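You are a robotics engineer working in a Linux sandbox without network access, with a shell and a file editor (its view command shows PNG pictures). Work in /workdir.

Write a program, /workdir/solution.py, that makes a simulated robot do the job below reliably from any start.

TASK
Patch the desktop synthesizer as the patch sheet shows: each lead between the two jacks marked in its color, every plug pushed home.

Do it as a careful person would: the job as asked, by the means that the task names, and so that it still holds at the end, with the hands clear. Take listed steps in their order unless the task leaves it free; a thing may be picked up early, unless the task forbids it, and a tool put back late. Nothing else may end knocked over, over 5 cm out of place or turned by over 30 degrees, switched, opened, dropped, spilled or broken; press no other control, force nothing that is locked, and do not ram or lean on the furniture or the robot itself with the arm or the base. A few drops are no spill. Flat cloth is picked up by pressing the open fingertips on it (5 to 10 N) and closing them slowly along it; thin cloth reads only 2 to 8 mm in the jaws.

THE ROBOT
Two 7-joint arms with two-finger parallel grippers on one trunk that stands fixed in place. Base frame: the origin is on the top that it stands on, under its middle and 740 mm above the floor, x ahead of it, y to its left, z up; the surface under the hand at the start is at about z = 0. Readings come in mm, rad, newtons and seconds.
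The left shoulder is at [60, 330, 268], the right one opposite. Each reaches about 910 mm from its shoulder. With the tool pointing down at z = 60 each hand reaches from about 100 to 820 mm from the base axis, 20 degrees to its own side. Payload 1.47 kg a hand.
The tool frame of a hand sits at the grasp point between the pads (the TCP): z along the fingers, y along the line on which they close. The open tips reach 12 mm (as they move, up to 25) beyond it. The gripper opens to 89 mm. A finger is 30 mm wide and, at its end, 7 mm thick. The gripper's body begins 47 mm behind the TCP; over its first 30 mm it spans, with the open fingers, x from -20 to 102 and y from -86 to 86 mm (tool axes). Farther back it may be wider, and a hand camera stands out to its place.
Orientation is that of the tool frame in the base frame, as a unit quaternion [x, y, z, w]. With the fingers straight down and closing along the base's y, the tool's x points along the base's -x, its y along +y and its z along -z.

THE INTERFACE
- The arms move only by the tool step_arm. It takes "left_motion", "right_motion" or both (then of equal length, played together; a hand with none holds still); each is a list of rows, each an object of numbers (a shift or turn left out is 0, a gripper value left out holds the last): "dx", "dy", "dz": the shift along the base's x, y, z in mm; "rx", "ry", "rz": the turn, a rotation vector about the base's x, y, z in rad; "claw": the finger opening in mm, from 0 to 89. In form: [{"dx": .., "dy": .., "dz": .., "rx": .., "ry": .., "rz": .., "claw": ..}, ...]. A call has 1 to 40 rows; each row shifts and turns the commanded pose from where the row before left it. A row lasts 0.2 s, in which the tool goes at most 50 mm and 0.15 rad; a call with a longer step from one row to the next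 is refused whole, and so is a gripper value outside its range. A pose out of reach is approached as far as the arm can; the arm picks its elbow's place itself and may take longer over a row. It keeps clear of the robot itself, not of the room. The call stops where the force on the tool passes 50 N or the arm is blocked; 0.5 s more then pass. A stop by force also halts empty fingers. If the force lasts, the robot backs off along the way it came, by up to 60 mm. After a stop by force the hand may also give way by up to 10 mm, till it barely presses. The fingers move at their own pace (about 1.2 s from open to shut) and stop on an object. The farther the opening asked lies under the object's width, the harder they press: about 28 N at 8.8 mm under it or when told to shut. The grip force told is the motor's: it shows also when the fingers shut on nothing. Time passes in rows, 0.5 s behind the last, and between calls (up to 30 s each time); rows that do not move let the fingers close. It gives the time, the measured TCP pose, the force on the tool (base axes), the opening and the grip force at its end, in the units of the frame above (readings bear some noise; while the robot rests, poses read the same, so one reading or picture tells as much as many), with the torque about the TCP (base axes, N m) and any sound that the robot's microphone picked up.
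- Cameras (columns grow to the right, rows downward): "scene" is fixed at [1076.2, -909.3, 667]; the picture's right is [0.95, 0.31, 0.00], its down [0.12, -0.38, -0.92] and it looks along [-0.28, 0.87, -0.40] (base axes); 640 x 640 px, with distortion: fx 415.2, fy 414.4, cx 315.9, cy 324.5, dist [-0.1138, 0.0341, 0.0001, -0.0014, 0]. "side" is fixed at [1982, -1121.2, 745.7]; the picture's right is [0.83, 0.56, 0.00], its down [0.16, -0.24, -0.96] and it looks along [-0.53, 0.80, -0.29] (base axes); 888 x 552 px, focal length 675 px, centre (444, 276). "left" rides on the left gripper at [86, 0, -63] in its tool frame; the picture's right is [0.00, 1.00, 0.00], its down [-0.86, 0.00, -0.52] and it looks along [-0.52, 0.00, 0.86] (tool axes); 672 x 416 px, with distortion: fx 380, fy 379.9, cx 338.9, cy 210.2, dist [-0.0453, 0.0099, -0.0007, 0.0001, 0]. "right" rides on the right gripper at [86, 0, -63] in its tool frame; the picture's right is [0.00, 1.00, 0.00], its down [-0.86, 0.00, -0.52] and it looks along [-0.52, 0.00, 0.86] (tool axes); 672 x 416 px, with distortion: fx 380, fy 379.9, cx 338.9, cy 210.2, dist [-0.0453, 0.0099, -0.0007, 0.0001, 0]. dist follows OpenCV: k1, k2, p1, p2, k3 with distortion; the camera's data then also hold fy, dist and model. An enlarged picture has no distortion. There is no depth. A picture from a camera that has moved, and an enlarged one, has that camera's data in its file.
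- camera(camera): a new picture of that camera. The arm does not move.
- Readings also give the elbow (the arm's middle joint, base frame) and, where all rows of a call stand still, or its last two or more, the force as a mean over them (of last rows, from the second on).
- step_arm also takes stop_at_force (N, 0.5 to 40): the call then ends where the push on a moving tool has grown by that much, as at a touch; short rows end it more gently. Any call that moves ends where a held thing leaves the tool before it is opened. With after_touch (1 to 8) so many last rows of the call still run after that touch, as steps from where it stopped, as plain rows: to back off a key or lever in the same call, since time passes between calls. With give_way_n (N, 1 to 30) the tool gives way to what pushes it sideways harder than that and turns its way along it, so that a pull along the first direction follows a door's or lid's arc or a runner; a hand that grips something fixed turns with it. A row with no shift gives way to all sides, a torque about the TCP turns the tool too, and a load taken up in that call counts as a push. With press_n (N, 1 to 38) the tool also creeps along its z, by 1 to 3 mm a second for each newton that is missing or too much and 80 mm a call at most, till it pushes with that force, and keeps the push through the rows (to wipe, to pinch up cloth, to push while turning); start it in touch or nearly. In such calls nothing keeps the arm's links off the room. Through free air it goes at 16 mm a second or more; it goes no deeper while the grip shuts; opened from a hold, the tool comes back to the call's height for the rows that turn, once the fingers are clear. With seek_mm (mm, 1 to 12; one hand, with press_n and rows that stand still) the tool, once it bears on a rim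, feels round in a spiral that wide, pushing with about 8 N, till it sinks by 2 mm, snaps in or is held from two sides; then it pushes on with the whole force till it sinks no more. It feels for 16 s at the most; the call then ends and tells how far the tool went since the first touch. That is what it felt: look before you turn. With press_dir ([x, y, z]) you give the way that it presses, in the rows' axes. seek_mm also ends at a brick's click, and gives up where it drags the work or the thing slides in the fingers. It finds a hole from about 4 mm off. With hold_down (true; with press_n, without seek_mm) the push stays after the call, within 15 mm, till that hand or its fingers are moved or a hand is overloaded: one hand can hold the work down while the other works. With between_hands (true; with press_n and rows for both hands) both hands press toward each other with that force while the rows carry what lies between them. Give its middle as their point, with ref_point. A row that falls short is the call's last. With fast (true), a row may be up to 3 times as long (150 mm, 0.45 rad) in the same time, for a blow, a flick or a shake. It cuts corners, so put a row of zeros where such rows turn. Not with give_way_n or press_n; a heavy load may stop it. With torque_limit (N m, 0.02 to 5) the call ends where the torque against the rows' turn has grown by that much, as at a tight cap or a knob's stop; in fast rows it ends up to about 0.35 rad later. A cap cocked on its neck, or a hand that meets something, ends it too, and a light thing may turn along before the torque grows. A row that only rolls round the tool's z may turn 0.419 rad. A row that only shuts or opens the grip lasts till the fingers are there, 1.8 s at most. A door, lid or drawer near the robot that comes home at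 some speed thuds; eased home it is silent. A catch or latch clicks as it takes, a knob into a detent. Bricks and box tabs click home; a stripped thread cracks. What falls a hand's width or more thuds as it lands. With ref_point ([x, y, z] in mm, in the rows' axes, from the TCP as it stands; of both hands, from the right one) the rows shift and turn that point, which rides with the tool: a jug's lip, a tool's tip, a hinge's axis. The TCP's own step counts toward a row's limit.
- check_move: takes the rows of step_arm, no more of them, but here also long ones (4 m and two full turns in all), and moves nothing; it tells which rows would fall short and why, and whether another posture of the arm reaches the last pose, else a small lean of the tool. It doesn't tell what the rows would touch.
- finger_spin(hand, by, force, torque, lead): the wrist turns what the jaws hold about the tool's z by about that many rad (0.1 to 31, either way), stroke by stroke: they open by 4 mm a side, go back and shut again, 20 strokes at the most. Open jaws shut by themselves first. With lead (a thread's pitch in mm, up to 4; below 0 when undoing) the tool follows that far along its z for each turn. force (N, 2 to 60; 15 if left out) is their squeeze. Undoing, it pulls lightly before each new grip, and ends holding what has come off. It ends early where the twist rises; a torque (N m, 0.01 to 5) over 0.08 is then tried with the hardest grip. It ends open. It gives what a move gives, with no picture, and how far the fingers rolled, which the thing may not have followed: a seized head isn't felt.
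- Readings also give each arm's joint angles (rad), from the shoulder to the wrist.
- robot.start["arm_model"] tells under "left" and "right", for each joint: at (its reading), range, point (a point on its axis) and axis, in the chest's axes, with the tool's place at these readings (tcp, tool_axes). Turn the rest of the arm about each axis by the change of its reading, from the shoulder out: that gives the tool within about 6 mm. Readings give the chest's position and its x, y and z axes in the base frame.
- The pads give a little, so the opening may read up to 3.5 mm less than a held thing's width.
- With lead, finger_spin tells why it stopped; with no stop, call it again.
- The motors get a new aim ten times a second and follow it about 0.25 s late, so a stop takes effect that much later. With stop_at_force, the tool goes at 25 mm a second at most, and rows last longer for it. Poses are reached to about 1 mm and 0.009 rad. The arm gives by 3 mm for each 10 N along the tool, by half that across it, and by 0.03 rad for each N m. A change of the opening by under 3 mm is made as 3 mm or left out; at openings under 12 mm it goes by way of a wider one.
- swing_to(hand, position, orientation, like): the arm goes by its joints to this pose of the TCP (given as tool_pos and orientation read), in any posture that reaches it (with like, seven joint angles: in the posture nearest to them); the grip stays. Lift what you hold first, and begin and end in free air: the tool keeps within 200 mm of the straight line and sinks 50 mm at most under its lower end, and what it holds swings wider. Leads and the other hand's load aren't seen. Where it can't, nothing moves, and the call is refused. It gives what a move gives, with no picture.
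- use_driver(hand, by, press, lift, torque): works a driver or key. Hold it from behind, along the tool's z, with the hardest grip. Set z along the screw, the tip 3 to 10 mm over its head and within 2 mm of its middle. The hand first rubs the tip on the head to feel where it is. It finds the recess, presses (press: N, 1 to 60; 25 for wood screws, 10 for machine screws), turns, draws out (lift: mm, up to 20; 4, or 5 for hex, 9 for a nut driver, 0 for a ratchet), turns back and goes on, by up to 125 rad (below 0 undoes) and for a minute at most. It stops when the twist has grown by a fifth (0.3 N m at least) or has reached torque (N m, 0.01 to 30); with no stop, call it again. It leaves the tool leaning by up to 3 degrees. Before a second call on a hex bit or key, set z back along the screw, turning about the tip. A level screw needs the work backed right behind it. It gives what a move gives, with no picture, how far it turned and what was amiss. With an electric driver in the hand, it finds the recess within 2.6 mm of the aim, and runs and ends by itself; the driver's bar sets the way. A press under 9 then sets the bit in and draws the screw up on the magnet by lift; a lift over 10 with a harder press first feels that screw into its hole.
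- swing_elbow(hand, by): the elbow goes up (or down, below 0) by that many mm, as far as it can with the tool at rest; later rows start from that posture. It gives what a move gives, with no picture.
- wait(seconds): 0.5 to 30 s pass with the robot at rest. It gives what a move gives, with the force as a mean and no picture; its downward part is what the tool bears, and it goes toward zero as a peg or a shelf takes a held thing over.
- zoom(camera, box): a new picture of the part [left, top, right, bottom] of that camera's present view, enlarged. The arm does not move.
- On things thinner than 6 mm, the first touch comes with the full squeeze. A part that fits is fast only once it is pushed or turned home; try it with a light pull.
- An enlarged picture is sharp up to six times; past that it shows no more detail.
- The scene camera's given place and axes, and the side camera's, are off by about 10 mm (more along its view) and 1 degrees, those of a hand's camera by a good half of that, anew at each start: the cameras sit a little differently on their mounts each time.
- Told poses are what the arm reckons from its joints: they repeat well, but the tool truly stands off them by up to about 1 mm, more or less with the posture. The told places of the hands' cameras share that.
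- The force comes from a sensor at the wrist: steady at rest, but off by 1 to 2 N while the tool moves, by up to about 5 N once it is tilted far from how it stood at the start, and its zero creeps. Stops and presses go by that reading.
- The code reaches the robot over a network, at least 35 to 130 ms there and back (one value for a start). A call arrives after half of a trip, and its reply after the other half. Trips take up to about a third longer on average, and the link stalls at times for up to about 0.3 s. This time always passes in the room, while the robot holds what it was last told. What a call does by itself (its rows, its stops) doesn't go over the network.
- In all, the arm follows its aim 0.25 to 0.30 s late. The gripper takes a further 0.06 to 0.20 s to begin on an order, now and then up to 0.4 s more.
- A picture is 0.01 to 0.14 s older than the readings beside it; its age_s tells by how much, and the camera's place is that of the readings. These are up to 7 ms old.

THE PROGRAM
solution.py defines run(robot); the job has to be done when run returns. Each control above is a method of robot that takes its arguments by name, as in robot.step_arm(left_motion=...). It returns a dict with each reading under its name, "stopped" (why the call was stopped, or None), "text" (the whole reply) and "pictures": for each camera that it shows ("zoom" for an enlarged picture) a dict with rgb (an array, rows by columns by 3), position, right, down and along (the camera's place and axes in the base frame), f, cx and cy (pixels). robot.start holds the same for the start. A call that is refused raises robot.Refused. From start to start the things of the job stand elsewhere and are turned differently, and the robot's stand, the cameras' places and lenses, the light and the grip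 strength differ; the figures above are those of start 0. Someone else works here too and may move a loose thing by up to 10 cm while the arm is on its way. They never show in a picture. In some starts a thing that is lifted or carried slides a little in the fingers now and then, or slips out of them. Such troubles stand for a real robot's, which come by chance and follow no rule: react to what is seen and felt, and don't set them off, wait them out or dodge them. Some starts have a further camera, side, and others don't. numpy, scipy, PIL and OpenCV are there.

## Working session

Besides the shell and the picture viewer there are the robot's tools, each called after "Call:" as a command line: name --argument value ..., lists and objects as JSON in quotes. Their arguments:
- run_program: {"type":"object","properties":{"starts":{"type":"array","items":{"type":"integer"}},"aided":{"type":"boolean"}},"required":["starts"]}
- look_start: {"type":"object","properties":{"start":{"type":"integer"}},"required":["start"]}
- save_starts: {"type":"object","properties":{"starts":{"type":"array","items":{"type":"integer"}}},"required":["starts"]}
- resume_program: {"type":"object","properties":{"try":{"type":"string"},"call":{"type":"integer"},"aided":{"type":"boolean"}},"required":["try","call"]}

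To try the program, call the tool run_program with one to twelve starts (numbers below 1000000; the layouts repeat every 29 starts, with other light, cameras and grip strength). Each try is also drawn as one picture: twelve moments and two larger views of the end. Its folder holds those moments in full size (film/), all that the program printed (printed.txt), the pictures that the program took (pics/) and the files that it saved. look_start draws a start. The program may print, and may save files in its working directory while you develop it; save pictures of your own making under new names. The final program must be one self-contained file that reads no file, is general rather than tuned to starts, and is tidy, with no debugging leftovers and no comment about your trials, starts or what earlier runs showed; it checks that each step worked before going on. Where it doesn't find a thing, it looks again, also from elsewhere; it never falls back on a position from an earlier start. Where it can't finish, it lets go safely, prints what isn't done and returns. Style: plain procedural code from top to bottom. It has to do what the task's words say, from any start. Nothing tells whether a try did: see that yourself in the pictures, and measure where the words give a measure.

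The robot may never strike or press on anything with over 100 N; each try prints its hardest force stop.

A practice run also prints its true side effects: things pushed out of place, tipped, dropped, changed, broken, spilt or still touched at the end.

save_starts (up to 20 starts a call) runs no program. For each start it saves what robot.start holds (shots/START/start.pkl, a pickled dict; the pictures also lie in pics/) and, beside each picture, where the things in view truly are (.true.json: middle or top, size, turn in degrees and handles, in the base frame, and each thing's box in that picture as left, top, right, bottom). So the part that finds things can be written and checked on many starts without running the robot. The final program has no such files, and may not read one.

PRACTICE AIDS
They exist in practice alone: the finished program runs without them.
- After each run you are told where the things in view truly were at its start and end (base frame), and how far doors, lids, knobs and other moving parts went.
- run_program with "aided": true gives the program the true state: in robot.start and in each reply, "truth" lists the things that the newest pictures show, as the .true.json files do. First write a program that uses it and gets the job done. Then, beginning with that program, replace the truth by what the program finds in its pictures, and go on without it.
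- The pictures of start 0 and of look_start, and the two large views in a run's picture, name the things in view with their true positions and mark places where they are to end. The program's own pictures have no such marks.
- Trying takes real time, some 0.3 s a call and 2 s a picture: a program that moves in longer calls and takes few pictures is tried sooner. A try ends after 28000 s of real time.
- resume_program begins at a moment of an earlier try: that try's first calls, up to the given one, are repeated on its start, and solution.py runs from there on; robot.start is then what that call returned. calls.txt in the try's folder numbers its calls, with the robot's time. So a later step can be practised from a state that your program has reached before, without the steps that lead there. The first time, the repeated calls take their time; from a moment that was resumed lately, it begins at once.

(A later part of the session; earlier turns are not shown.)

```bash
cd /workdir && cat src/j_handle.py src/k_run.py
```

```text
# ---------------------------------------------------------------- handling a plug

def go_along(hand, way, step=25.0, **options):
    """Move along the stations; anything that stops the hand is a setback."""
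    stopped = glide(hand, [station_pose(station) for station in way], step, **options)
    if stopped:
        raise Setback("the hand was stopped: " + stopped)


def can_follow(hand, way):
    return len(follow(hand, present_track(hand), way)[0]) > 0


def settle(hand, pose, tolerance):
    """Correct what is left of the way to a pose close by."""
    for _ in range(4):
        if np.linalg.norm(pose_now(hand)[0] - pose[0]) > tolerance:
            glide(hand, [pose], 4)


def check_grip(hand):
    width = S.reading[hand + "_grip_width"]
    if not 9 < width < 2 * BARREL_RADIUS + 2:
        raise Setback("the fingers hold no plug (%.1f mm)" % width)


def pick_up(hand, pick):
    """The fingertips go down round the barrel, or till they feel what it lies on."""
    above = lifted(pick, 18)
    go_along(hand, way_through(hand, [station_now(hand), raised(pick, HOVER_HEIGHT), above]), 35)
    command("wait", seconds=0.5)
    settle(hand, station_pose(above), 1.2)
    if glide(hand, [station_pose(pick)], 3, stop_at_force=4):
        note("touched at", (pose_now(hand)[0] - station_pose(pick)[0]))
        glide(hand, [shifted(pose_now(hand), UP)])
    else:
        settle(hand, station_pose(pick), 0.8)
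    set_grip(hand, 0)
    note_held("picked", hand)
    check_grip(hand)


def aim(hand, jack):
    """Where the camera sees the jack, and the picture, which shows the plug too."""
    place = to_base(S.synth, JACKS[jack])
    view = close = held_picture(hand, place + 17 * heading(np.arange(8) * np.pi / 4))
    spots = {number: pixel for number, pixel in spot_jacks(view, S.synth, 8).items() if number == jack}
    if not spots:
        view = look(hand)
        spots = fit_synth(view, S.synth, (12, 5))[1]
    if not spots:
        raise Setback("the jack is not where it was")
    offsets = []
    for number, pixel in spots.items():
        camera, sight = ray(view, pixel)
        offsets.append(camera + sight * (place[2] - camera[2]) / sight[2] - to_base(S.synth, JACKS[number]))
    offset = np.median(offsets, 0)
    note("hole offset", offset, len(spots))
    S.synth = frame(S.synth.origin + 0.3 * offset, S.synth.yaw)
    return place + offset, close


def pinch_now(hand):
    position, axes = pose_now(hand)
    return position + axes @ PINCH


def push_now(hand):
    return force_now(hand) - S.force_zero


def feel_tip(hand, hole, tilt, view):
    """Touch the panel beside the jack and look again: gives where the ball of the plug's tip is in the tool."""
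    position, axes = pose_now(hand)
    beside = hole + 5 * axes[:, 1] - axes @ (PINCH + PINCH_TO_TIP * held_axis(tilt))
    glide(hand, [(np.r_[beside[:2], position[2] - 3], axes)], 4, stop_at_force=3)
    if not glide(hand, [shifted(pose_now(hand), (hole[2] + 14 - pinch_now(hand)[2]) * UP)], 1.2, stop_at_force=2.5):
        raise Setback("the pin did not meet the panel")
    views = [view, held_picture(hand)]
    note_view("tip", *views, hole=hole, tilt=tilt)
    note_held("touch %.1f" % (pinch_now(hand) - hole)[2], hand)
    return find_tip(views, hole[2] + PIN_RADIUS, tilt)


def stand_up(hand, hole, yaw, ball):
    """Set the tip into the jack's mouth and, pressing lightly, take the pinch over it; tells whether the tip is in."""
    axes, ahead = pose_now(hand)[1], heading(yaw)
    reach, caught = (axes @ (ball - PINCH)) @ ahead, False
    glide(hand, [shifted(pose_now(hand), 4 * UP)], 4)
    for height in (3.5, 1.7, 0):
        glide(hand, [(hole - np.clip(reach / 15, 0, 1) * ahead + (PIN_RADIUS + height) * UP - axes @ ball, axes)], 3)
    for count in range(12):
        rest = (hole - pinch_now(hand)) @ ahead + (1.5 if caught else 0)
        if count and (rest < 0.5 or not caught and reach - rest > 11):
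            break
        steps = int(np.clip(np.ceil(rest), 1, 4))
        shift = ahead * min(rest / steps, 1.0)
        step_rows(hand, [{}] * (2 * (count == 0)) + [dict(dx=shift[0], dy=shift[1])] * steps,
                  press_n=float(np.clip(2.7 + S.force_zero[2], 1, 6)), press_dir=[0, 0, -1])
        caught = caught or push_now(hand) @ ahead < -2
        note_held("arc %s" % ((pinch_now(hand) - hole) @ np.c_[ahead, axes[:, 1], UP]), hand)
    sunk = np.linalg.norm(ball - PINCH) + PIN_RADIUS - (pinch_now(hand) - hole)[2]
    note("caught", caught, "sunk", sunk)
    return caught or reach < 9 and sunk > 1.8


def press(hand, most, lowest):
    """Push down in steps, giving way sideways, till the plug snaps in and a little more; tells whether it did."""
    snapped, waited, push = False, 0, push_now(hand)
    note("from", pinch_now(hand)[2] - lowest)
    while not (snapped and push[2] > 13) and waited < 4 and pinch_now(hand)[2] > lowest:
        down = np.clip(0.35 * ((17 if snapped else most) - push[2]), 0, 2.2)
        waited += down < 1 or snapped
        if step_rows(hand, [dict(dx=0.22 * push[0], dy=0.22 * push[1], dz=-down)]):
            break
        snapped, push = snapped or "snap" in S.reading["text"], push_now(hand)
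        note("  press", pinch_now(hand)[2] - lowest, push, snapped)
    for _ in range(2):
        push = push_now(hand)
        if np.linalg.norm(push) > 5:
            step_rows(hand, [dict(dx=0.15 * push[0], dy=0.15 * push[1], dz=0.27 * push[2])])
    return snapped


def held_by_jack(hand):
    """Whether the plug resists a small move to the side."""
    pose, pushes = pose_now(hand), []
    for way in (1, -1):
        glide(hand, [shifted(pose, 3 * way * pose[1][:, 1] + UP)], 3)
        pushes.append(push_now(hand) @ pose[1][:, 1])
    glide(hand, [pose], 3)
    note("sideways", np.array(pushes))
    return pushes[1] - pushes[0] > 4


def push_in(plan):
    """Put the held plug into the jack and press it home, with a new grip if it slides or sticks."""
    hand = plan.taking.hand
    for _ in range(3):
        go_along(hand, seating_stations(plan.jack, plan.yaw)[:1], 5, stop_at_force=6)
        check_grip(hand)
        hole, view = aim(hand, plan.jack)
        S.force_zero = force_now(hand)
        ball = feel_tip(hand, hole, S.tilt, view)
        S.tilt = np.arctan2(*(ball - PINCH)[[0, 2]])
        if stand_up(hand, hole, plan.yaw, ball):
            if press(hand, 30, hole[2] + 13):
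                return
            note_held("stuck", hand)
            if held_by_jack(hand):
                break
            S.tilt = UPRIGHT_TILT
        glide(hand, [shifted(pose_now(hand), 14 * UP)], 5)
    else:
        raise Setback("the pin did not find the jack")
    for _ in range(2):
        set_grip(hand, READY_OPENING)
        axes = tool_axes(plan.yaw, -UPRIGHT_TILT)
        glide(hand, [(hole + 22 * UP - axes @ [0, 0, 19], axes)], 3, stop_at_force=8)
        set_grip(hand, 0)
        note_held("regrip", hand)
        if press(hand, 42, hole[2] + 13):
            return
    raise Setback("the plug did not go home")


def let_go(hand):
    set_grip(hand, READY_OPENING)
    clear = lifted(station_now(hand), 30)
    glide(hand, [station_pose(clear)], 10)
    glide(hand, [station_pose(raised(clear, max(HOVER_HEIGHT, clear.place[2])))])


def carry(plan):
    """Take the held plug along the plan's legs, letting a hanging lead come to rest between them."""
    hand = plan.taking.hand
    for count, leg in enumerate(plan.legs):
        if count:
            note_hang(plan)
            command("wait", seconds=2)
        go_along(hand, leg, 12 if count else 25)
        check_grip(hand)
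    note_far(plan)
    if plan.jack is None:
        glide(hand, [shifted(pose_now(hand), -25 * UP)], 5, stop_at_force=4)


def carry_out(colour, plan):
    hand, S.tilt = plan.taking.hand, plan.taking.tilt
    pick_up(hand, plan.taking.pick)
    carry(plan)
    if plan.jack is None:
        S.laid_at[colour].append(plan.laid[0].point)
    else:
        push_in(plan)
        S.seated[plan.jack] = colour
    S.lying[colour] = plan.laid
    let_go(hand)
    note_far(plan)


def put_down(hand, colour):
    """After a setback: lay down what the fingers may hold, and lift the hand clear."""
    S.lying[colour] = []
    if 1.5 < S.reading[hand + "_grip_width"] < READY_OPENING - 4:
        glide(hand, [shifted(pose_now(hand), 25 * UP)], 8)
        axis = pose_now(hand)[1] @ held_axis(S.tilt)
        plug = SimpleNamespace(point=pinch_now(hand) + (PINCH_TO_TIP - POINT_TO_TIP) * axis, axis=axis)
        plan = plan_laying(colour, [SimpleNamespace(hand=hand, plug=plug, pick=station_now(hand), cost=0, tracks=present_track(hand))])
        try:
            if plan:
                carry(plan)
                S.lying[colour] = plan.laid
        except Setback as setback:
            print("While laying it down:", setback)
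    let_go(hand)

# ---------------------------------------------------------------- the job

def loose_count(colour):
    return sum(jack not in S.seated for jack in S.patch[colour])


def find_synth_again(views):
    """Follow the synthesizer if the pictures show that it has been moved."""
    near = max(len(fit_synth(view, S.synth, (5,))[1]) for view in views)
    far = find_synth(views, S.synth.origin, 130, S.synth.yaw + np.radians(np.arange(-24, 25, 3)))
    if len(far[1]) > max(5, 2 * near):
        note("synth moved", far[0].origin - S.synth.origin, near, len(far[1]))
        S.synth = far[0]


def plausible(plug):
    """The panel's colours can look like a plug, so more is asked of one seen there."""
    return plug.score > 0.72 or room_at(plug.point[None] * [1, 1, 0])[0] > 10


def search(colours, places, twist=0.0):
    """Look at one place after another (u, v) till the loose plugs of these colours have been seen."""
    for colour in colours:
        S.lying[colour] = []
    for u, v in places:
        missing = [colour for colour in colours if len(S.lying[colour]) < loose_count(colour)]
        if not missing:
            return
        target = to_base(S.synth, [u, v, -PANEL_HEIGHT])
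        views = look_round(target, twist)
        note_view("search", *views, centre=target)
        if abs(u) < SYNTH_HALF[0] and views:
            find_synth_again(views)
        for colour in missing:
            for plug in find_plugs(colour, views, target, 290, 0.6):
                apart = [np.linalg.norm(plug.point - known.point) for known in S.lying[colour]]
                if plausible(plug) and len(apart) < loose_count(colour) and all(20 < d < CABLE_LENGTH + 70 for d in apart):
                    note("found", colour, plug.score, to_frame(S.synth, plug.point), plug.axis @ S.synth.axes)
                    S.lying[colour].append(plug)


def look_at_plug(hand, colour, plug):
    """Close pictures from several sides of where the plug should be; gives it as they show it, or None."""
    over = raised(station_now(hand), HOVER_HEIGHT)
    corners = plug.point + 95 * np.array([[1, 0, 0], [-1, 0, 0], [0, 1, 0], [0, -1, 0]])
    views, best = [], None
    for shift, lean in (((0, 65), 0.1), ((0, -65), 0.1), ((-70, 0), 0.3), ((70, 0), -0.1), ((0, 0), 0.1), ((0, 0), None)):
        viewpoint = over if lean is None else Station(over.place + turn(UP * over.yaw)[:, :2] @ shift, over.yaw, lean)
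        way = way_through(hand, [station_now(hand), viewpoint])
        if not can_follow(hand, way):
            continue
        go_along(hand, way, 40)
        views.append(look_closer(hand, corners))
        if len(views) > 1:
            best = max(filter(plausible, find_plugs(colour, views, plug.point, 130, 0.62)), default=None,
                       key=lambda seen: seen.score - np.linalg.norm(seen.point - plug.point) / 500)
            if len(views) > 3 or best and best.score > 0.82:
                break
    note_view("plug", *views, centre=plug.point, colour=colour)
    return best


def approach(colour):
    """Bring a hand over a loose plug of the lead and measure the plug; gives the plan to go on from there."""
    measured = None
    for _ in range(4):
        plan = choose_plan(colour, S.lying[colour])
        if plan is None:
            raise Setback("no way to take a plug of the %s lead" % colour)
        note("plan", colour, describe(plan))
        S.hand, expected = plan.taking.hand, plan.taking.plug
        park(other_hand(S.hand))
        travel(S.hand, plan.posture)
        if expected is measured:
            return plan
        measured = look_at_plug(S.hand, colour, expected)
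        if measured is None:
            raise Setback("the %s plug is not where it was" % colour)
        note_seen(colour, measured, expected)
        S.lying[colour] = [measured if plug is expected else plug for plug in S.lying[colour]]
        close = choose_plan(colour, [measured], S.hand)
        if close is not None and (close.jack is None) <= (plan.jack is None) and close.cost < plan.cost + 1:
            note("then", describe(close))
            return close
    raise Setback("no steady plan for the %s lead" % colour)


def patch_lead(colour):
    """Seat the lead's loose plugs, looking for them anew after each setback."""
    for attempt in range(8):
        if loose_count(colour) == 0:
            return
        try:
            if not S.lying[colour]:
                near = to_frame(S.synth, S.last_place[colour])[:2]
                places = sorted(SEARCH_PLACES, key=lambda place: np.linalg.norm(place - near))
                search([colour], [(np.clip(near[0], -150, 150), -90)] + places, 0.5 * (attempt % 3 - 1))
            S.last_place[colour] = S.lying[colour][0].point if S.lying[colour] else S.last_place[colour]
            carry_out(colour, approach(colour))
            note_scene(colour)
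        except Setback as setback:
            print("The %s lead: %s" % (colour, setback))
            note_scene("fail_" + colour)
            S.last_place[colour] = pose_now(S.hand)[0]
            put_down(S.hand, colour)


def check_panel():
    """Look at the seated plugs from several sides; those that don't show are no longer counted as seated."""
    unseen = set(S.seated)
    for hand, twist in zip(2 * (S.hand, other_hand(S.hand)), (0, 0, 0.4, 0.4)):
        if unseen:
            park(other_hand(hand))
            for view in panel_views(hand, twist):
                note_view("check", view)
                for colour in {S.seated[jack] for jack in unseen}:
                    image = likeness(view, colour, view.f / 380)
                    for jack in unseen & set(S.patch[colour]):
                        barrel = to_base(S.synth, JACKS[jack] + np.outer([4, 9, 14, 19], UP))
                        if in_picture(view, barrel).all() and sample(view, barrel[None], image).min() > 0.5:
                            unseen.remove(jack)
    for jack in unseen:
        print("No %s plug shows in %s." % (S.seated.pop(jack), JACK_NAMES[jack]))


def lead_order():
    """From one end of the panel to the other, beginning where an arm's foot stands in front of it."""
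    feet = to_frame(S.synth, [foot_of(hand) for hand in HANDS])
    way = -1 if any(v < 0 and 0 < u < SYNTH_HALF[0] + 35 for u, v, _ in feet) else 1
    return sorted(S.patch, key=lambda colour: way * JACKS[S.patch[colour], 0].mean())


def get_ready(robot):
    S.robot, S.reading = robot, robot.start
    S.arms = {hand: make_arm(robot.start, hand) for hand in HANDS}
    S.mount = {hand: np.zeros(6) for hand in HANDS}
    S.synth = S.sheet = None
    S.lens, S.colour_table, S.patch, S.seated, S.lying, S.memory = {}, {}, {}, {}, {}, {}
    S.free_height, S.hand = SHEET_HEIGHT + 20, HANDS[0]


def look_things_over():
    survey()
    views = calibrate_hands()
    for hand in HANDS:
        learn_colours(hand, views)
    S.patch = read_patch()
    S.laid_at = {colour: [] for colour in S.patch}
    S.last_place = {colour: S.synth.origin for colour in S.patch}
    search(list(S.patch), SEARCH_PLACES[:3])
    known = [plug.point for plugs in S.lying.values() for plug in plugs] + [foot_of(hand) for hand in HANDS]
    known += list(to_base(S.synth, [[u, -200, 0] for u in (-SYNTH_HALF[0], SYNTH_HALF[0])]))
    S.table = cv2.convexHull(np.array(known, np.float32)[:, :2].copy())


def run(robot):
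    get_ready(robot)
    try:
        look_things_over()
        for _ in range(3):
            for colour in lead_order():
                patch_lead(colour)
            check_panel()
            if not any(loose_count(colour) for colour in S.patch):
                break
    except Setback as setback:
        print("Stopping:", setback)
    for hand in HANDS:
        try:
            park(hand)
        except Setback as setback:
            print("The %s hand stays where it is: %s" % (hand, setback))
    undone = ["%s in %s" % (colour, JACK_NAMES[jack]) for colour in S.patch for jack in S.patch[colour] if jack not in S.seated]
    if undone or not S.patch:
        print("Not done:", ", ".join(undone) or "no lead is patched")
    else:
        print("All leads are patched.")
```

```bash
cd /workdir && cat src/d_cam.py src/e_synth.py src/g_survey.py src/h_plug.py
```

```text
# ---------------------------------------------------------------- cameras

CAMERA_IN_TOOL = np.array([86.0, 0.0, -63.0])
CAMERA_TILT = np.radians(31.1)
MOUNT_SPREAD = np.array([5, 5, 8, 0.009, 0.009, 0.009])  # how far a camera may sit from its told place
POSE_SPREAD = np.array([0.5, 0.5, 0.5, 0.0015, 0.0015, 0.0015])  # and the hand from its own


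def make_view(hand, picture):
    """A picture without distortion, with the camera's told place."""
    rgb, f, centre = picture["rgb"], picture["f"], np.array([picture["cx"], picture["cy"]])
    if "dist" in picture:
        told = np.array([[f, 0, centre[0]], [0, picture["fy"], centre[1]], [0, 0, 1]])
        square = np.array([[f, 0, centre[0]], [0, f, centre[1]], [0, 0, 1]])
        rgb = cv2.undistort(rgb, told, np.array(picture["dist"], float), None, square)
    axes = Rotation.from_matrix(np.c_[picture["right"], picture["down"], picture["along"]]).as_matrix()
    return SimpleNamespace(hand=hand, rgb=rgb, f=f, centre=centre, told=(np.array(picture["position"], float), axes),
                           tool=pose_now(hand))


def camera_pose(view, mount=None):
    """The camera's place, corrected by how it truly sits on its mount."""
    mount = S.mount[view.hand] if mount is None else mount
    position, axes = view.told
    return position + axes @ mount[:3], axes @ turn(mount[3:])


def project(view, points, mount=None):
    position, axes = camera_pose(view, mount)
    d = (np.asarray(points, float) - position) @ axes
    return view.centre + view.f * d[..., :2] / np.maximum(d[..., 2:], 1e-3)


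def ray(view, pixel):
    position, axes = camera_pose(view)
    return position, unit(axes @ np.r_[(np.asarray(pixel) - view.centre) / view.f, 1])


def in_picture(view, points, border=0):
    pixels = project(view, points)
    return ((pixels >= border) & (pixels <= np.array(view.rgb.shape[1::-1]) - 1 - border)).all(-1)


def sample(view, points, image=None):
    """The picture's values at a grid of points in space."""
    pixels = np.clip(project(view, points), -9999, 9999).astype(np.float32)
    return cv2.remap(view.rgb if image is None else image, pixels[..., 0], pixels[..., 1], cv2.INTER_LINEAR,
                     borderMode=cv2.BORDER_REPLICATE)


def grid(origin, across, along, half_across, half_along, pitch):
    """Points on a plane: columns run along 'across', rows along 'along'."""
    a = np.arange(-round(half_across / pitch), round(half_across / pitch) + 1) * pitch
    b = np.arange(-round(half_along / pitch), round(half_along / pitch) + 1) * pitch
    return origin + a[None, :, None] * across + b[:, None, None] * along


def look(hand):
    command("wait", seconds=0.5)
    view = make_view(hand, S.robot.camera(camera=hand)["pictures"][hand])
    S.lens[hand] = (view.f, view.centre, view.rgb.shape)
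    return view


def look_closer(hand, points, border=12):
    """An enlarged picture of the part of the view that holds the points."""
    command("wait", seconds=0.5)
    f, centre, shape = S.lens[hand]
    position, axes = pose_now(hand)
    c, s = np.cos(CAMERA_TILT), np.sin(CAMERA_TILT)
    view = SimpleNamespace(hand=hand, f=f, centre=centre,
                           told=(position + axes @ CAMERA_IN_TOOL, axes @ [[0, -c, -s], [1, 0, 0], [0, -s, c]]))
    pixels, size = project(view, points), np.array(shape[1::-1])
    low = np.clip(pixels.min(0) - border, 0, size - 60)
    high = np.clip(pixels.max(0) + border, low + 60, size)
    box = [int(x) for x in (*low, *high)]
    return make_view(hand, S.robot.zoom(camera=hand, box=box)["pictures"]["zoom"])


def viewpoint(target, yaw, slant, distance):
    """Tool pose whose camera stands toward yaw from the target and looks at it, slant away from straight down."""
    axes = tool_axes(yaw, CAMERA_TILT - slant)
    camera = target + distance * (np.sin(slant) * heading(yaw) + np.cos(slant) * UP)
    return camera - axes @ CAMERA_IN_TOOL, axes


# ---------------------------------------------------------------- finding the synthesizer

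def panel_pattern(pitch):
    """The panel as seen from above, rows from its front to its back."""
    points = grid(np.zeros(3), heading(0), heading(np.pi / 2), SYNTH_HALF[0] + 6, SYNTH_HALF[1] + 6, pitch)
    u, v = points[..., 0], points[..., 1]
    pattern = MODULE_RGB[np.clip((u + 216) // 54, 0, 7).astype(int)]
    pattern[(np.abs(u) > 216) | (np.abs(v) > 72)] = (40, 28, 22)
    pattern[(np.abs(u) > SYNTH_HALF[0]) | (np.abs(v) > SYNTH_HALF[1] + 1)] = (185, 140, 90)
    return pattern.astype(np.float32)


def synth_guesses(views, centre, reach, yaws):
    """Places where the pictures look like the panel, the best first."""
    pitch, found = 4.0, []
    pattern = panel_pattern(pitch)
    blurred = [cv2.GaussianBlur(view.rgb, (0, 0), 1.0) for view in views]
    for yaw in yaws:
        points = grid(np.r_[centre[:2], PANEL_HEIGHT], heading(yaw), heading(yaw + np.pi / 2),
                      reach + SYNTH_HALF[0], reach + SYNTH_HALF[1], pitch)
        score = sum(np.maximum(0, cv2.matchTemplate(sample(view, points, image).astype(np.float32), pattern,
                                                    cv2.TM_CCOEFF_NORMED)) ** 2
                    for view, image in zip(views, blurred))
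        row, column = np.unravel_index(score.argmax(), score.shape)
        found.append((score.max(), frame(points[row + len(pattern) // 2, column + pattern.shape[1] // 2], yaw)))
    guesses = []
    for _, guess in sorted(found, key=lambda item: -item[0]):
        if all(abs(wrap(guess.yaw - g.yaw)) > 0.2 for g in guesses):
            guesses.append(guess)
    return guesses[:4]


def jack_pattern(jack, pitch, blur):
    """A jack from above: hole, nut and a printed ring that stands out from its module."""
    radius = np.linalg.norm(grid(np.zeros(3), heading(0), heading(np.pi / 2), 7.5, 7.5, pitch), axis=-1)
    light = MODULE_RGB[JACK_SLOTS[jack][0]].mean() > 128
    pattern = np.select([radius < 2, radius < 4.3, radius < 6.2], [0, 0.5, 0 if light else 1], 0.8 if light else 0.1)
    return cv2.GaussianBlur(pattern.astype(np.float32), (0, 0), blur / pitch)


def peak_of(score):
    """Row and column of the highest value, to a fraction of a cell; None at the border."""
    row, column = np.unravel_index(score.argmax(), score.shape)
    if not (0 < row < score.shape[0] - 1 and 0 < column < score.shape[1] - 1):
        return None
    lines = score[row - 1:row + 2, column], score[row, column - 1:column + 2]
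    return np.array([row, column]) + [0.5 * (a - c) / (a - 2 * b + c - 1e-9) for a, b, c in lines]


def spot_jacks(view, synth, reach):
    """The pixel of each free jack that shows within reach of where it is expected."""
    grey = cv2.cvtColor(view.rgb, cv2.COLOR_RGB2GRAY).astype(np.float32)
    places, spots, pitch = to_base(synth, JACKS), {}, 0.4
    for jack in set(np.flatnonzero(in_picture(view, places, 8))) - set(S.seated):
        pixel_size = np.linalg.norm(places[jack] - view.told[0]) / view.f
        points = grid(places[jack], synth.axes[:, 0], synth.axes[:, 1], reach + 7.5, reach + 7.5, pitch)
        score = cv2.matchTemplate(sample(view, points, grey), jack_pattern(jack, pitch, 0.3 + 0.6 * pixel_size),
                                  cv2.TM_CCOEFF_NORMED)
        peak = peak_of(score)
        if peak is not None and score.max() > (0.68 if pixel_size > 0.25 else 0.58):
            offset = (peak[::-1] - (len(score) - 1) / 2) * pitch
            spots[jack] = project(view, places[jack] + synth.axes[:, :2] @ offset)
    return spots


def spot_errors(view, spots, synth, mount=None):
    """How far each spotted jack lies from its expected pixel, in mm at the jack."""
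    places = to_base(synth, JACKS[list(spots)])
    size = np.linalg.norm(places - view.told[0], axis=1, keepdims=True) / view.f
    return (project(view, places, mount) - list(spots.values())) * size


def nudged(synth, change):
    return frame(synth.origin + [change[0], change[1], 0], synth.yaw + change[2] / 200)


def fit_synth(view, guess, reaches=(20, 6)):
    """The synthesizer's place that fits the jacks in the picture, and the jacks that agree with it."""
    synth, spots = guess, {}
    for reach in reaches:
        spots = spot_jacks(view, synth, reach)
        if len(spots) < 3:
            return guess, {}
        fit = least_squares(lambda x: spot_errors(view, spots, nudged(synth, x)).ravel(), np.zeros(3), loss="soft_l1")
        synth = nudged(synth, fit.x)
    errors = np.linalg.norm(spot_errors(view, spots, synth), axis=1)
    return synth, {jack: spots[jack] for jack, error in zip(spots, errors) if error < 2.5}


def find_synth(views, centre=(330, 0), reach=300, yaws=np.radians(np.arange(0, 360, 4))):
    """The synthesizer's place and the jacks seen on it, from the picture that shows it best."""
    fits = [fit_synth(view, guess) for guess in synth_guesses(views, centre, reach, yaws) for view in views]
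    return max(fits, key=lambda fit: len(fit[1]))


def calibrate(views):
    """Fit the cameras' mounts and the synthesizer's place to the jacks; each picture's own place is a little unsure."""
    seen = [(view, spots) for view in views for spots in [fit_synth(view, S.synth)[1]] if spots]
    if min(sum(view.hand == hand for view, _ in seen) for hand in HANDS) < 3:
        return False

    def mounts(x):
        return dict(zip(HANDS, x[3:15].reshape(2, 6) * MOUNT_SPREAD))

    def misfit(x):
        synth, mount, own = nudged(S.synth, x), mounts(x), x[15:].reshape(-1, 6) * POSE_SPREAD
        errors = [spot_errors(*pair, synth, mount[pair[0].hand] + shift).ravel() for pair, shift in zip(seen, own)]
        return np.r_[np.arcsinh(np.concatenate(errors) / 0.2), x[3:]]

    fit = least_squares(misfit, np.zeros(15 + 6 * len(seen)))
    S.synth, S.mount = nudged(S.synth, fit.x), mounts(fit.x)
    note("calibrated", len(seen), S.synth.origin, *[np.r_[x[:3], 1000 * x[3:]] for x in S.mount.values()], "own", fit.x[15:].std())
    return np.median(np.abs(fit.fun)) < 1.5

# ---------------------------------------------------------------- getting to know the table

def survey():
    """Find the synthesizer and the sheet from high above; gives the pictures that showed them."""
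    for hand in HANDS:
        position, axes = pose_now(hand)
        if position[2] < 330:
            glide(hand, [(np.r_[position[:2], 335], axes)])
    for x, y, height in ((320, 200, 650), (260, 150, 700), (400, 260, 620)):
        for hand in sorted(HANDS, key=lambda h: abs(pose_now(h)[0][1])):
            travel_to_pose(hand, viewpoint(np.array([x, y if hand == "left" else -y, 0]), 0, 0, height))
        views = [look(hand) for hand in HANDS]
        synth, spots = find_synth(views)
        if len(spots) < 8:
            continue
        S.synth = synth
        score, sheet = find_sheet(views)
        if score > 0.4:
            S.sheet, S.free_height = sheet, ARCH_HEIGHT
            return views
    raise Setback("the synthesizer and its sheet were not found")


def look_from(hand, target, yaw, slant, distance):
    """A list with the picture from that viewpoint, empty where the hand cannot get there."""
    return [look(hand)] if travel_to_pose(hand, viewpoint(target, yaw, slant, distance)) else []


def look_round(target, twist=0.0):
    """Pictures of a place from three sides, by the hand that has it at a good distance."""
    for hand in sorted(HANDS, key=lambda h: abs(np.linalg.norm(target - foot_of(h)) - 400)):
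        park(other_hand(hand))
        outward = yaw_of(target - foot_of(hand)) + twist
        views = [view for yaw in (-0.9, 0, 0.9) for view in look_from(hand, target, outward + yaw, 0.28, 430)]
        if len(views) > 1:
            return views
    return []


def look_nearer(hand):
    """A list with the picture from much nearer along the line of sight, empty where the hand cannot get there."""
    here = station_now(hand)
    sight = pose_now(hand)[1] @ [-np.sin(CAMERA_TILT), 0, np.cos(CAMERA_TILT)]
    near = here._replace(place=here.place + sight * (PANEL_HEIGHT + 65 - here.place[2]) / sight[2])
    if not can_follow(hand, way_through(hand, [here, near])):
        return []
    go_along(hand, [near], 40)
    view = look(hand)
    go_along(hand, [here], 40)
    return [view]


def panel_views(hand, twist, near=False):
    u = np.clip(to_frame(S.synth, [400, foot_of(hand)[1] / 3, 0])[0], -100, 100)
    target = to_base(S.synth, [u, -24, 0])
    views = []
    for yaw, slant, distance in ((-1.4, 0.5, 380), (-0.5, 0.6, 400), (0.4, 0.25, 360), (1.4, 0.5, 380)):
        seen = look_from(hand, target, yaw_of(target - foot_of(hand)) + yaw + twist, slant, distance)
        views += seen + (look_nearer(hand) if seen and near and slant > 0.4 else [])
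    return views


def calibrate_hands():
    """Let each hand look at the panel from several sides, till its camera is known well; gives the pictures."""
    for twist in (0.0, 0.3, -0.3):
        views = []
        for hand in HANDS:
            park(other_hand(hand))
            set_grip(hand, READY_OPENING)
            views += panel_views(hand, twist, near=True)
        if calibrate(views):
            return views
        survey()
    raise Setback("the jacks could not be measured")


def read_patch():
    """Read the sheet until two pictures agree."""
    readings = []
    for hand in HANDS[::-1]:
        park(other_hand(hand))
        for aside, slant in ((0.15, 0.65), (-0.15, 0.55), (0.45, 0.7), (-0.45, 0.7)):
            for view in look_from(hand, on_sheet(S.sheet, 0.0, 255.0), S.sheet.yaw - np.pi / 2 + aside, slant, 420):
                score, sheet = fit_sheet([view], S.sheet)
                if score < 0.45:
                    score, sheet = find_sheet([view])
                if score < 0.45:
                    continue
                S.sheet, patch = sheet, read_sheet(view, sheet)
                if patch and patch in readings:
                    return patch
                readings.append(patch)
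    raise Setback("the sheet could not be read")

# ---------------------------------------------------------------- finding plugs

def learn_colours(hand, views):
    """A table for this camera: how likely each colour of pixel shows each lead, judged by the panel's white."""
    points = to_base(S.synth, [[54 * module - 189 + u, v, 0] for module in (0, 3)
                               for u in range(-20, 21, 5) for v in range(-66, 30, 6)])
    seen = np.concatenate([sample(view, points[None])[0][in_picture(view, points, 3)]
                           for view in views if view.hand == hand]).astype(float)
    cast = seen[seen.max(1) < 250].sum(0)
    white = np.percentile(seen[:, 1], 62) * cast / cast[1]
    kinds = [(shade, 0.28, (0, 0.08, 0.18)) for shade in COLOURS.values()]
    kinds += [(shade, 0.25, (0, 0.05)) for shade in BACKGROUNDS]
    levels = np.arange(4, 256, 8, dtype=np.float32)
    pixels = np.stack(np.meshgrid(levels, levels, levels, indexing="ij"), -1).reshape(-1, 3)
    odds = []
    for shade, dimmest, glosses in kinds:
        shown = np.array([np.minimum(white * gain * (np.array(shade) + gloss), 255)
                          for gain in np.geomspace(dimmest, 1.4, 16) for gloss in glosses], np.float32)
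        spread = 5 + 0.035 * np.linalg.norm(shown, axis=1)
        odds.append((np.exp(-0.5 * (pair_distances(pixels, shown) / spread) ** 2) / spread ** 3).mean(1))
    total, S.colour_table[hand] = sum(odds) + 2e-7, {}
    for odd, (name, shade) in zip(odds, COLOURS.items()):
        strength = (pixels / white).min(1) if name == "white" else np.ptp(pixels / white, axis=1) / np.ptp(shade)
        S.colour_table[hand][name] = (strength * odd / total).astype(np.float32).reshape(32, 32, 32)


def likeness(view, colour, size):
    """How much each pixel shows the lead, from 0 to 1, with size pixels to the mm; the sheet is left out."""
    rgb = cv2.GaussianBlur(view.rgb, (0, 0), 0.6) >> 3
    image = S.colour_table[view.hand][colour][rgb[..., 0], rgb[..., 1], rgb[..., 2]]
    nearby = cv2.dilate(cv2.GaussianBlur(image, (0, 0), 1.5 * size), np.ones((int(24 * size) | 1,) * 2, np.uint8))
    image = np.clip(image / np.maximum(0.65 * nearby, 0.2) - 0.25, 0, 1)
    face = on_sheet(S.sheet, *np.mgrid[-SHEET_HALF_WIDTH:SHEET_HALF_WIDTH:22j, 0:300:16j])
    face = project(view, face[in_picture(view, face, -300)])
    if len(face):
        cv2.fillConvexPoly(image, cv2.convexHull(face.astype(np.int32)), 0)
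    knobs = to_base(S.synth, [[u, v, z] for u in range(-212, 213, 53) for v in (30, 54) for z in (0, 15)])
    if colour == "white" and in_picture(view, knobs, -300).any():
        cv2.fillConvexPoly(image, cv2.convexHull(project(view, knobs[in_picture(view, knobs, -300)]).astype(np.int32)), 0)
    return cv2.GaussianBlur(image, (0, 0), 0.5 * size)


def plug_template(gap):
    """Spots just inside and outside a plug's outline, as rows (from the tip, sideways, bulge of a rim, weight)."""
    sides = [(s, k * w, 0, 0, k) for s, w in ((17, 5.6), (20, 5.6), (24, 5.6), (28, 5.6), (32, 5.6), (35, 5.5))
             for k in (-1, 1)]
    front = [(13.8, w, -np.sqrt(27 - w * w), -1, 0) for w in (-3.8, -3, 3, 3.8)]
    back = [(s, k * w, 1.5, 0, k) for s, w in ((40.5, 4.7), (46, 2.9), (49.5, 2.6)) for k in (-1, 1)]
    return np.array([(s + way * gap * ds, w + way * gap * dw, bulge, -way * weight / len(spots))
                     for weight, spots in ((0.5, sides), (0.2, front), (0.3, back))
                     for s, w, bulge, ds, dw in spots for way in (-1, 1)])


def plug_scores(views, images, points, axes, gap=1.4):
    """How well the two best pictures show a plug at each point with each axis; 1 is a perfect match."""
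    from_tip, sideways, bulge, weights = plug_template(gap).T
    scores = [np.zeros(len(points))]
    for view, image in zip(views, images):
        sight = unit(points - view.told[0])
        across = np.cross(axes, sight)
        slant = np.abs((axes * sight).sum(1)) / np.maximum(np.linalg.norm(across, axis=1), 0.3)
        along = POINT_TO_TIP - from_tip - slant[:, None] * bulge
        spots = points[:, None] + along[..., None] * axes[:, None] + sideways[:, None] * unit(across)[:, None]
        scores.append(sample(view, spots, image) @ weights * in_picture(view, points, 4))
    return np.sort(scores, axis=0)[-2:].mean(0) - 0.0004 * np.abs(points[:, 2] - 10)


def blob_pixels(image, size):
    """Where the colour lies about as thick as a plug's barrel."""
    thick = cv2.GaussianBlur(image, (0, 0), 3.5 * size) - 0.8 * cv2.GaussianBlur(image, (0, 0), 12 * size)
    window = np.ones((int(16 * size) | 1,) * 2, np.uint8)
    rows, columns = np.nonzero((thick == cv2.dilate(thick, window)) & (thick > 0.25))
    order = np.argsort(-thick[rows, columns])
    return np.c_[columns, rows][order]


def refine_plug(views, images, point, axis):
    """Draw places and axes at random, each time round the best of those before; gives (score, point, axis)."""
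    random, mean, spread = np.random.default_rng(0), np.r_[point, 14 * axis], np.diag([9.0, 9, 25, 9, 9, 25])
    for gap in np.geomspace(2.2, 0.7, 12):
        tried = random.multivariate_normal(mean, spread, 240)
        tried[:, 3:] = 14 * unit(tried[:, 3:])
        good = tried[np.argsort(-plug_scores(views, images, tried[:, :3], tried[:, 3:] / 14, gap))[:24]]
        mean, spread = good.mean(0), 0.35 * spread + (good - mean).T @ (good - mean) / len(good)
    return plug_scores(views, images, mean[None, :3], unit(mean[None, 3:]))[0], mean[:3], unit(mean[3:])


def fit_plug(views, images, points):
    """The best plug near a row of points, as (score, point, axis)."""
    axes = np.array([np.cos(dip) * heading(yaw) - np.sin(dip) * UP for dip in (0.1, 0.6, 1.1)
                     for yaw in np.radians(np.arange(0, 360, 12))])
    points, axes = np.repeat(points, len(axes), 0), np.tile(axes, (len(points), 1))
    scores = plug_scores(views, images, points, axes, 2.4)
    first = axes[scores.argmax()]
    if scores.max() < 0.15:
        return scores.max(), points[0], first
    starts = [np.where(way * axes @ first > 0, scores, -1).argmax() for way in (1, -1)]
    return max((refine_plug(views, images, points[k], axes[k]) for k in starts), key=lambda fit: fit[0])


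def find_plugs(colour, views, centre, reach, least):
    """The loose plugs of that colour within reach of the centre, the plainest first."""
    sizes = [view.f / (1.1 * view.told[0][2]) for view in views]
    images = [likeness(view, colour, size) for view, size in zip(views, sizes)]
    found = []
    for view, image, size in zip(views, images, sizes):
        tried = 0
        for pixel in blob_pixels(image, size):
            camera, sight = ray(view, pixel)
            points = camera + np.outer((np.arange(5, 125, 7) - camera[2]) / min(sight[2], -0.1), sight)
            points = points[(np.linalg.norm((points - centre)[:, :2], axis=1) < reach) & (sheet_distance(points) > 0)]
            known = any(np.linalg.norm(np.cross(plug.point - camera, sight)) < 9 for plug in found if plug.score > 0.6)
            if len(points) and not known and tried < 8:
                tried += 1
                score, point, axis = fit_plug(views, images, points)
                found.append(SimpleNamespace(score=score, point=point, axis=axis))
    plugs, taken = [], [to_base(S.synth, JACKS[jack] + 13 * UP) for jack in S.seated]
    for plug in sorted(found, key=lambda plug: -plug.score):
        if plug.score > least and all(np.linalg.norm(plug.point - point) > 14 for point in taken):
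            plugs.append(plug)
            taken.append(plug.point)
    return plugs


# ---------------------------------------------------------------- the plug in the fingers

def held_axis(tilt):
    return np.stack([np.sin(tilt), np.zeros_like(tilt, float), np.cos(tilt)], -1)


def held_picture(hand, around=()):
    position, axes = pose_now(hand)
    corners = np.array([[x, y, z] for x, z in ((-2, 60), (8, 22)) for y in (-14, 14)])
    return look_closer(hand, np.array([*(corners @ axes.T + position), *around]))


def pin_outline(camera, tilt):
    """Spots on the outline of the pin and the barrel's rim, from the ball of the tip: (spots, outward ways, weights)."""
    axis, side = held_axis(tilt), heading(np.pi / 2)
    sight = unit(PINCH + PINCH_TO_TIP * axis - camera)
    ahead, near = unit(axis - (axis @ sight) * sight), held_axis(tilt + np.pi / 2)
    ways = [np.cos(angle) * ahead + np.sin(angle) * side for angle in np.linspace(-1.05, 1.05, 7)]
    spots = [(PIN_RADIUS * way, way, 0.25 / 7) for way in ways]
    spots += [(k * PIN_RADIUS * side - back * axis, k * side, 0.4 / 16) for back in range(1, 9) for k in (-1, 1)]
    face, bulge = (PIN_RADIUS - PIN_LENGTH) * axis, np.sign(near @ ahead) * near
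    spots += [(face + k * w * side + np.sqrt(25 - w * w) * bulge, ahead, 0.35 / 8) for w in (2.4, 3, 3.6, 4.2) for k in (-1, 1)]
    return [np.array(part) for part in zip(*spots)]


def find_tip(views, level, expected_tilt):
    """Where the ball of the held plug's tip is in the tool; in the last picture it stands at that level."""
    position, axes = views[-1].tool
    camera = (camera_pose(views[-1])[0] - position) @ axes
    roots = [np.sqrt(cv2.GaussianBlur(view.rgb.astype(np.float32), (0, 0), view.f / 1000) + 4) for view in views]
    ahead, sideways = (part.reshape(-1, 1) for part in np.meshgrid(np.arange(-9, 33, 0.2), np.arange(-2, 2.1, 0.2)))
    arms = (ahead * np.cross(UP, axes[:, 1]) + sideways * axes[:, 1] + (level - (position + axes @ PINCH)[2]) * UP) @ axes
    fits = [(0, None)]
    for tilt in np.radians(np.arange(4, 90, 4)):
        near = arms[np.abs(np.arctan2(arms[:, 0], arms[:, 2]) - tilt) < 0.09]
        if len(near):
            spots, ways, weights = pin_outline(camera, tilt)
            contrast = 1
            for view, image in zip(views, roots):
                inner, outer = (sample(view, (PINCH + near[:, None] + spots + gap * ways) @ view.tool[1].T + view.tool[0], image)
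                                for gap in (-0.25, 0.25))
                contrast = contrast * (np.linalg.norm(outer - inner, axis=2) + 0.15)
            scores = (contrast ** (0.5 / len(views)) @ weights - 0.5 * (tilt - expected_tilt) ** 2
                      - 0.003 * (np.linalg.norm(near, axis=1) - PINCH_TO_TIP) ** 2)
            fits.append((scores.max(), PINCH + near[scores.argmax()]))
    score, ball = max(fits, key=lambda fit: fit[0])
    note("pin", score, ball)
    if score < 0.6:
        raise Setback("no plug shows in the fingers")
    return ball
```

```bash
cd /workdir && cat b.sh d.sh l.sh dev/notes.py dev/truth.py dev/n8.py dev/few.py dev/hang.py; cat tmp/t8.py; ls; ls runs 2>/dev/null | tail -5; ls tmp | head -80
```

```text
#!/bin/sh
cd /workdir; cat src/[a-k]_*.py | grep -v '^ *note[a-z_]*(' > tmp/final.py; cat tmp/final.py "$@" > solution.py
#!/bin/sh
cd /workdir; cat src/[a-k]_*.py dev/truth.py dev/notes.py "$@" > solution.py; python3 -c "import ast;ast.parse(open('solution.py').read())"
#!/bin/sh
# l.sh run start [extra-exclude]
grep -v -E "found|  press|from |arc |hole offset|picked|then |calibrated${3:+|$3}" /workdir/runs/$1_start$2/log.txt | cut -c1-140 | tr -s ' '

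# ---- dev only
import pickle, builtins, os, re, time
np.set_printoptions(precision=1,suppress=True,linewidth=170)
_log=open('log.txt','w'); os.makedirs('views',exist_ok=True); _T0=time.time()
START=int(re.search(r'start(\d+)',os.getcwd()).group(1)) if 'start' in os.getcwd() else None
def print(*a):
    builtins.print('%6.1f'%S.reading['time_s'],*['%.2f'%x if isinstance(x,(float,np.floating)) else x for x in a],file=_log,flush=True)
def note(*a): print(' ',*a)
class _Rob:
    def __init__(s,r): s.r=r; s.truth=None
    def __getattr__(s,k):
        f=getattr(s.r,k)
        if k in('camera','zoom','step_arm','swing_to','wait'):
            def g(**a):
                x=f(**a); s.truth=x.get('truth') or s.truth
                if 'heard' in x['text'] and 'snap' not in x['text']: note('SOUND',[l for l in x['text'].splitlines() if 'heard' in l])
                if x.get('stopped') and 'changed by as much' not in x['stopped']: note('STOP',x['stopped'])
                return x
            return g
        return f
_make_view=make_view
def make_view(hand,picture):
    v=_make_view(hand,picture); v.truth=S.robot.truth; v.time=S.reading['time_s']; return v
_K=[0]
def note_view(kind,*views,**k):
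    vs=[SimpleNamespace(**{**vars(v),'rgb':cv2.imencode('.jpg',v.rgb[...,::-1],[1,97,cv2.IMWRITE_JPEG_SAMPLING_FACTOR,cv2.IMWRITE_JPEG_SAMPLING_FACTOR_444])[1]}) for v in views]
    pickle.dump(dict(k,views=vs,synth=S.synth,sheet=S.sheet,mount=S.mount,seated=dict(S.seated),lens=S.lens,lying=S.lying,patch=S.patch,table=getattr(S,'table',None),reading={k:v for k,v in S.reading.items() if k not in('pictures',)}),open('views/%04d_%s.pkl'%(S.reading['time_s'],kind),'wb'))
    if not os.path.exists('views/tables.pkl'): pickle.dump({h:{c:t.astype(np.float16) for c,t in T.items()} for h,T in S.colour_table.items()},open('views/tables.pkl','wb'))
def describe(p):
    if p.jack is None: return 'move %s %.2f roll %.1f %s'%(p.taking.hand,p.cost,p.taking.pick.roll,[to_frame(S.synth,l.point)[:2].round() for l in p.laid])
    rel=lambda y:round(np.degrees(wrap(y-S.synth.yaw)))
    return '%s j%d %.1f t%d r%d yaw %d H %d %s'%(p.taking.hand[0],p.jack,p.cost,np.degrees(p.taking.tilt),np.degrees(p.taking.pick.roll),rel(p.yaw),max(x[0][2] for x in p.legs[0]),'' if not p.laid else 'rest %s %d'%(to_frame(S.synth,p.laid[0].point).round().astype(int),rel(yaw_of(p.laid[0].axis))))
def note_held(tag,hand,ahead=None):
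    t=''
    if 'truth' in S.robot.start and TRUTH_HELD:
        S.robot.camera(camera=hand); p,R=pose_now(hand)
        T=[t for t in S.robot.truth or [] if t['name'].endswith('mini plug') and np.linalg.norm(t['centre']-p)<55]
        if T: x=min(T,key=lambda t:np.linalg.norm(t['centre']-p-R@[-4,0,30])); t='T tilt %d %s z%d'%(x['tilt'],R.T@(x['centre']-p),x['centre'][2])
    a=heading(station_now(hand)[1]); note(tag,t,'F',force_now(hand)@np.c_[a,np.cross(a,UP),UP],'w%.1f'%S.reading[hand+'_grip_width'])
TRUTH_HELD=True
def note_seen(colour,p,old):
    T=true_plugs([S.robot.truth],colour); t=''
    if T:
        q=min(T,key=lambda q:np.linalg.norm(p.point-q.point)); e=p.point-q.point
        t='err %s %d deg'%(np.array([e@q.axis,e@np.cross(UP,q.axis),e[2]]),np.degrees(np.arccos(min(1,p.axis@q.axis))))
    note('seen',p.score,to_frame(S.synth,p.point),'yaw %d dip %d'%(np.degrees(wrap(yaw_of(p.axis)-S.synth.yaw)),np.degrees(dip_of(p))),'off %d'%np.linalg.norm(p.point-old.point),t)
def note_scene(name):
    c=S.robot.start['pictures']['scene']; P=to_base(S.synth,[[u,v,z] for u in(-330,330) for v in(-270,80) for z in(-50,150)])
    d=(P-c['position'])@np.c_[c['right'],c['down'],c['along']]; px=np.array([c['cx'],c['cy']])+c['f']*d[:,:2]/d[:,2:]
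    lo,hi=np.clip(px.min(0),0,600),np.clip(px.max(0),40,640)
    cv2.imwrite('s%04d_%s.jpg'%(S.reading['time_s'],name),S.robot.zoom(camera='scene',box=[int(x) for x in(*lo,*hi)])['pictures']['zoom']['rgb'][...,::-1])
    note('==',name,len(S.seated),'real %d cpu %d'%(time.time()-_T0,time.process_time()))
def _far(plan,c0):
    if 'truth' not in S.robot.start or not plan.laid: return None
    c=S.robot.start['pictures']['scene']; d=(c0-c['position'])@np.c_[c['right'],c['down'],c['along']]; px=np.array([c['cx'],c['cy']])+c['f']*d[:2]/d[2]
    lo,hi=np.clip(px-45,0,580),np.clip(px+45,60,640); S.robot.zoom(camera='scene',box=[int(x) for x in(*lo,*hi)])
    T=[t for t in S.robot.truth or [] if t['name']==S.colour+' mini plug' and np.linalg.norm(t['centre']-c0)<140 and np.linalg.norm(t['centre']-pose_now(plan.taking.hand)[0])>60]
    return min(T,key=lambda t:np.linalg.norm(t['centre']-c0)) if T else None
HANG=0
def note_hang(plan):
    st=station_now(plan.taking.hand); out=[]
    for k in range(HANG):
        t=_far(plan,st.place-65*heading(st.yaw)-265*UP)
        if t: out.append(((t['centre']-st.place)@turn(UP*st.yaw)).round().astype(int).tolist())
        command('wait',seconds=0.5)
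    if HANG: note('hang',out)
def note_far(plan):
    t=HANG and plan.laid and _far(plan,plan.laid[-1].point)
    if t: note('far',to_frame(S.synth,t['centre']).round(),'tilt',t['tilt'])
_carry_out=carry_out
def carry_out(colour,plan):
    S.colour=colour; _carry_out(colour,plan)
_run=run
def run(robot):
    try: _run(_Rob(robot))
    except Exception as e:
        if type(e).__name__=='Enough': return print('enough')
        import traceback; print(traceback.format_exc())

def true_plugs(truths,colour):
    """plugs of that colour from truth lists (latest wins)"""
    out=[]
    for T in truths[::-1]:
        if not T: continue
        L=[t for t in T if t['name']==colour+' mini lead']
        for t in T:
            if t['name']==colour+' mini plug':
                c=np.array(t['centre'],float)
                if any(np.linalg.norm(c-o.centre)<15 for o in out): continue
                LL=L or [t for U in truths[::-1] if U for t in U if t['name']==colour+' mini lead']
                if not LL: continue
                e=min((np.array(x,float) for x in LL[0]['corners']),key=lambda x:np.linalg.norm(x-c))
                ax=unit(c-e)
                if t['tilt']==90: ax=unit(ax*[1,1,0]); c[2]-=.5
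                out.append(SimpleNamespace(centre=c,axis=ax,point=c-6.5*ax))
    return out
NLEADS=8; TMAX=2600
_lead_order=lead_order
class Enough(Exception): pass
_patch_lead=patch_lead
def patch_lead(colour):
    if lead_order().index(colour)>=NLEADS or S.reading['time_s']>TMAX: raise Enough()
    _patch_lead(colour)
_approach=approach
def approach(colour):
    if S.reading['time_s']>TMAX: raise Enough()
    return _approach(colour)
HANG=4
import sys; sys.path.insert(0,'/workdir')
import pickle,time,glob,numpy as np,cv2,json
import solution as m
from types import SimpleNamespace as NS
np.set_printoptions(precision=1,suppress=True,linewidth=170)
S=m.S
exec('\n'.join(l for l in open('/workdir/dev/notes.py').read().split('def note_held')[0].split('def describe')[1:]).join(['def describe','']),m.__dict__)
for s in map(int,sys.argv[1:]):
    d=pickle.load(open(f'/workdir/runs/016_start{s}/views/survey.pkl','rb'))
    m.get_ready(NS(start=pickle.load(open(f'/workdir/shots/{s}/start.pkl','rb'))))
    S.synth,S.sheet,S.mount,S.reading,S.patch=d['synth'],d['sheet'],d['mount'],d['reading'],d['patch']; S.free_height=190
    T=[v.truth for v in d['views']+d['cal']]+[S.robot.start.get('truth')]+[json.load(open(f)) for f in glob.glob(f'/workdir/shots/{s}/pics/*.true.json')]
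    T=[t if not isinstance(t,dict) else t.get('things') for t in T]
    S.lying={c:m.true_plugs(T,c) for c in m.COLOURS}
    for c,p in S.lying.items():
        if len(p)==1: p.append(NS(point=p[0].point-294*p[0].axis,axis=-p[0].axis))
    def lane(c,a,b,w):
        A,B=S.lying[a],S.lying[b]
        S.lying[c]=[NS(point=p.point+w*(min(B,key=lambda o:np.linalg.norm(o.point-p.point)).point-p.point),axis=p.axis) for p in A]
    lane('pink','yellow','blue',.5); lane('white','yellow','blue',-.5); lane('purple','red','green',-1)
    pts=[p.point[:2] for P in S.lying.values() for p in P]+[m.foot_of(h)[:2] for h in m.HANDS]
    pts+=list(m.to_base(S.synth,[[u,-200,0] for u in(-225,225)])[:,:2]); S.table=cv2.convexHull(np.array(pts,np.float32))
    S.laid_at={c:[] for c in S.patch}
    print('start',s,'feet',np.array([m.to_frame(S.synth,m.foot_of(h)) for h in m.HANDS])[:,:2].ravel())
    if 'DBG' in __import__('os').environ: exec(open('/workdir/tmp/'+__import__('os').environ.get('F','dbg.py')).read()); break
    for c in m.lead_order():
        for k in range(4):
            if not m.loose_count(c): break
            t=time.time(); p=m.choose_plan(c,S.lying[c])
            print(c[:3] if k==0 else '  |',p and m.describe(p),'%.0fs'%(time.time()-t),end='\n' if p is None or k==3 or p.jack is not None and m.loose_count(c)==1 else '')
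            if p is None: break
            S.reading=dict(S.reading); S.reading[p.taking.hand+'_joint angles']=p.posture; S.reading[m.other_hand(p.taking.hand)+'_joint angles']=m.PARKED
            if p.jack is None: S.lying[c]=p.laid; S.laid_at[c].append(p.laid[0].point); continue
            S.seated[p.jack]=c
            S.lying[c]=p.laid
        for j in S.patch[c]: S.seated[j]=c
        S.lying[c]=[]
b.sh
d.sh
dev
hv.py
l.sh
mont.py
p.sh
pics
runs
shots
solution.py
src
start0
sv.py
tmp
v.py
022_start5
022_start7
023_start1
023_start4
023_start5
a.py
a.txt
a1.py
a2.py
a3.py
a4.py
a5.py
b.txt
ba.py
c1.py
common.py
dbg.py
dbg2.py
e.py
e1.py
e2.py
e3.py
e4.py
e5.py
ed.py
final.py
k1.py
k2.py
m.png
m2.png
o0.txt
o1.txt
o2.txt
ov.py
p1.py
p2.py
p3.py
p4.py
p5.py
q1.py
q2.py
q3.py
q4.py
s0.png
s1.png
s2.png
s3.png
s4.png
s5.png
s6.png
s7.png
sheet.pkl
sol_old.py
src_019
src_020
src_022
src_old
t1.py
t2.py
t3.py
t4.py
t5.py
t6.py
t7.py
t8.py
```

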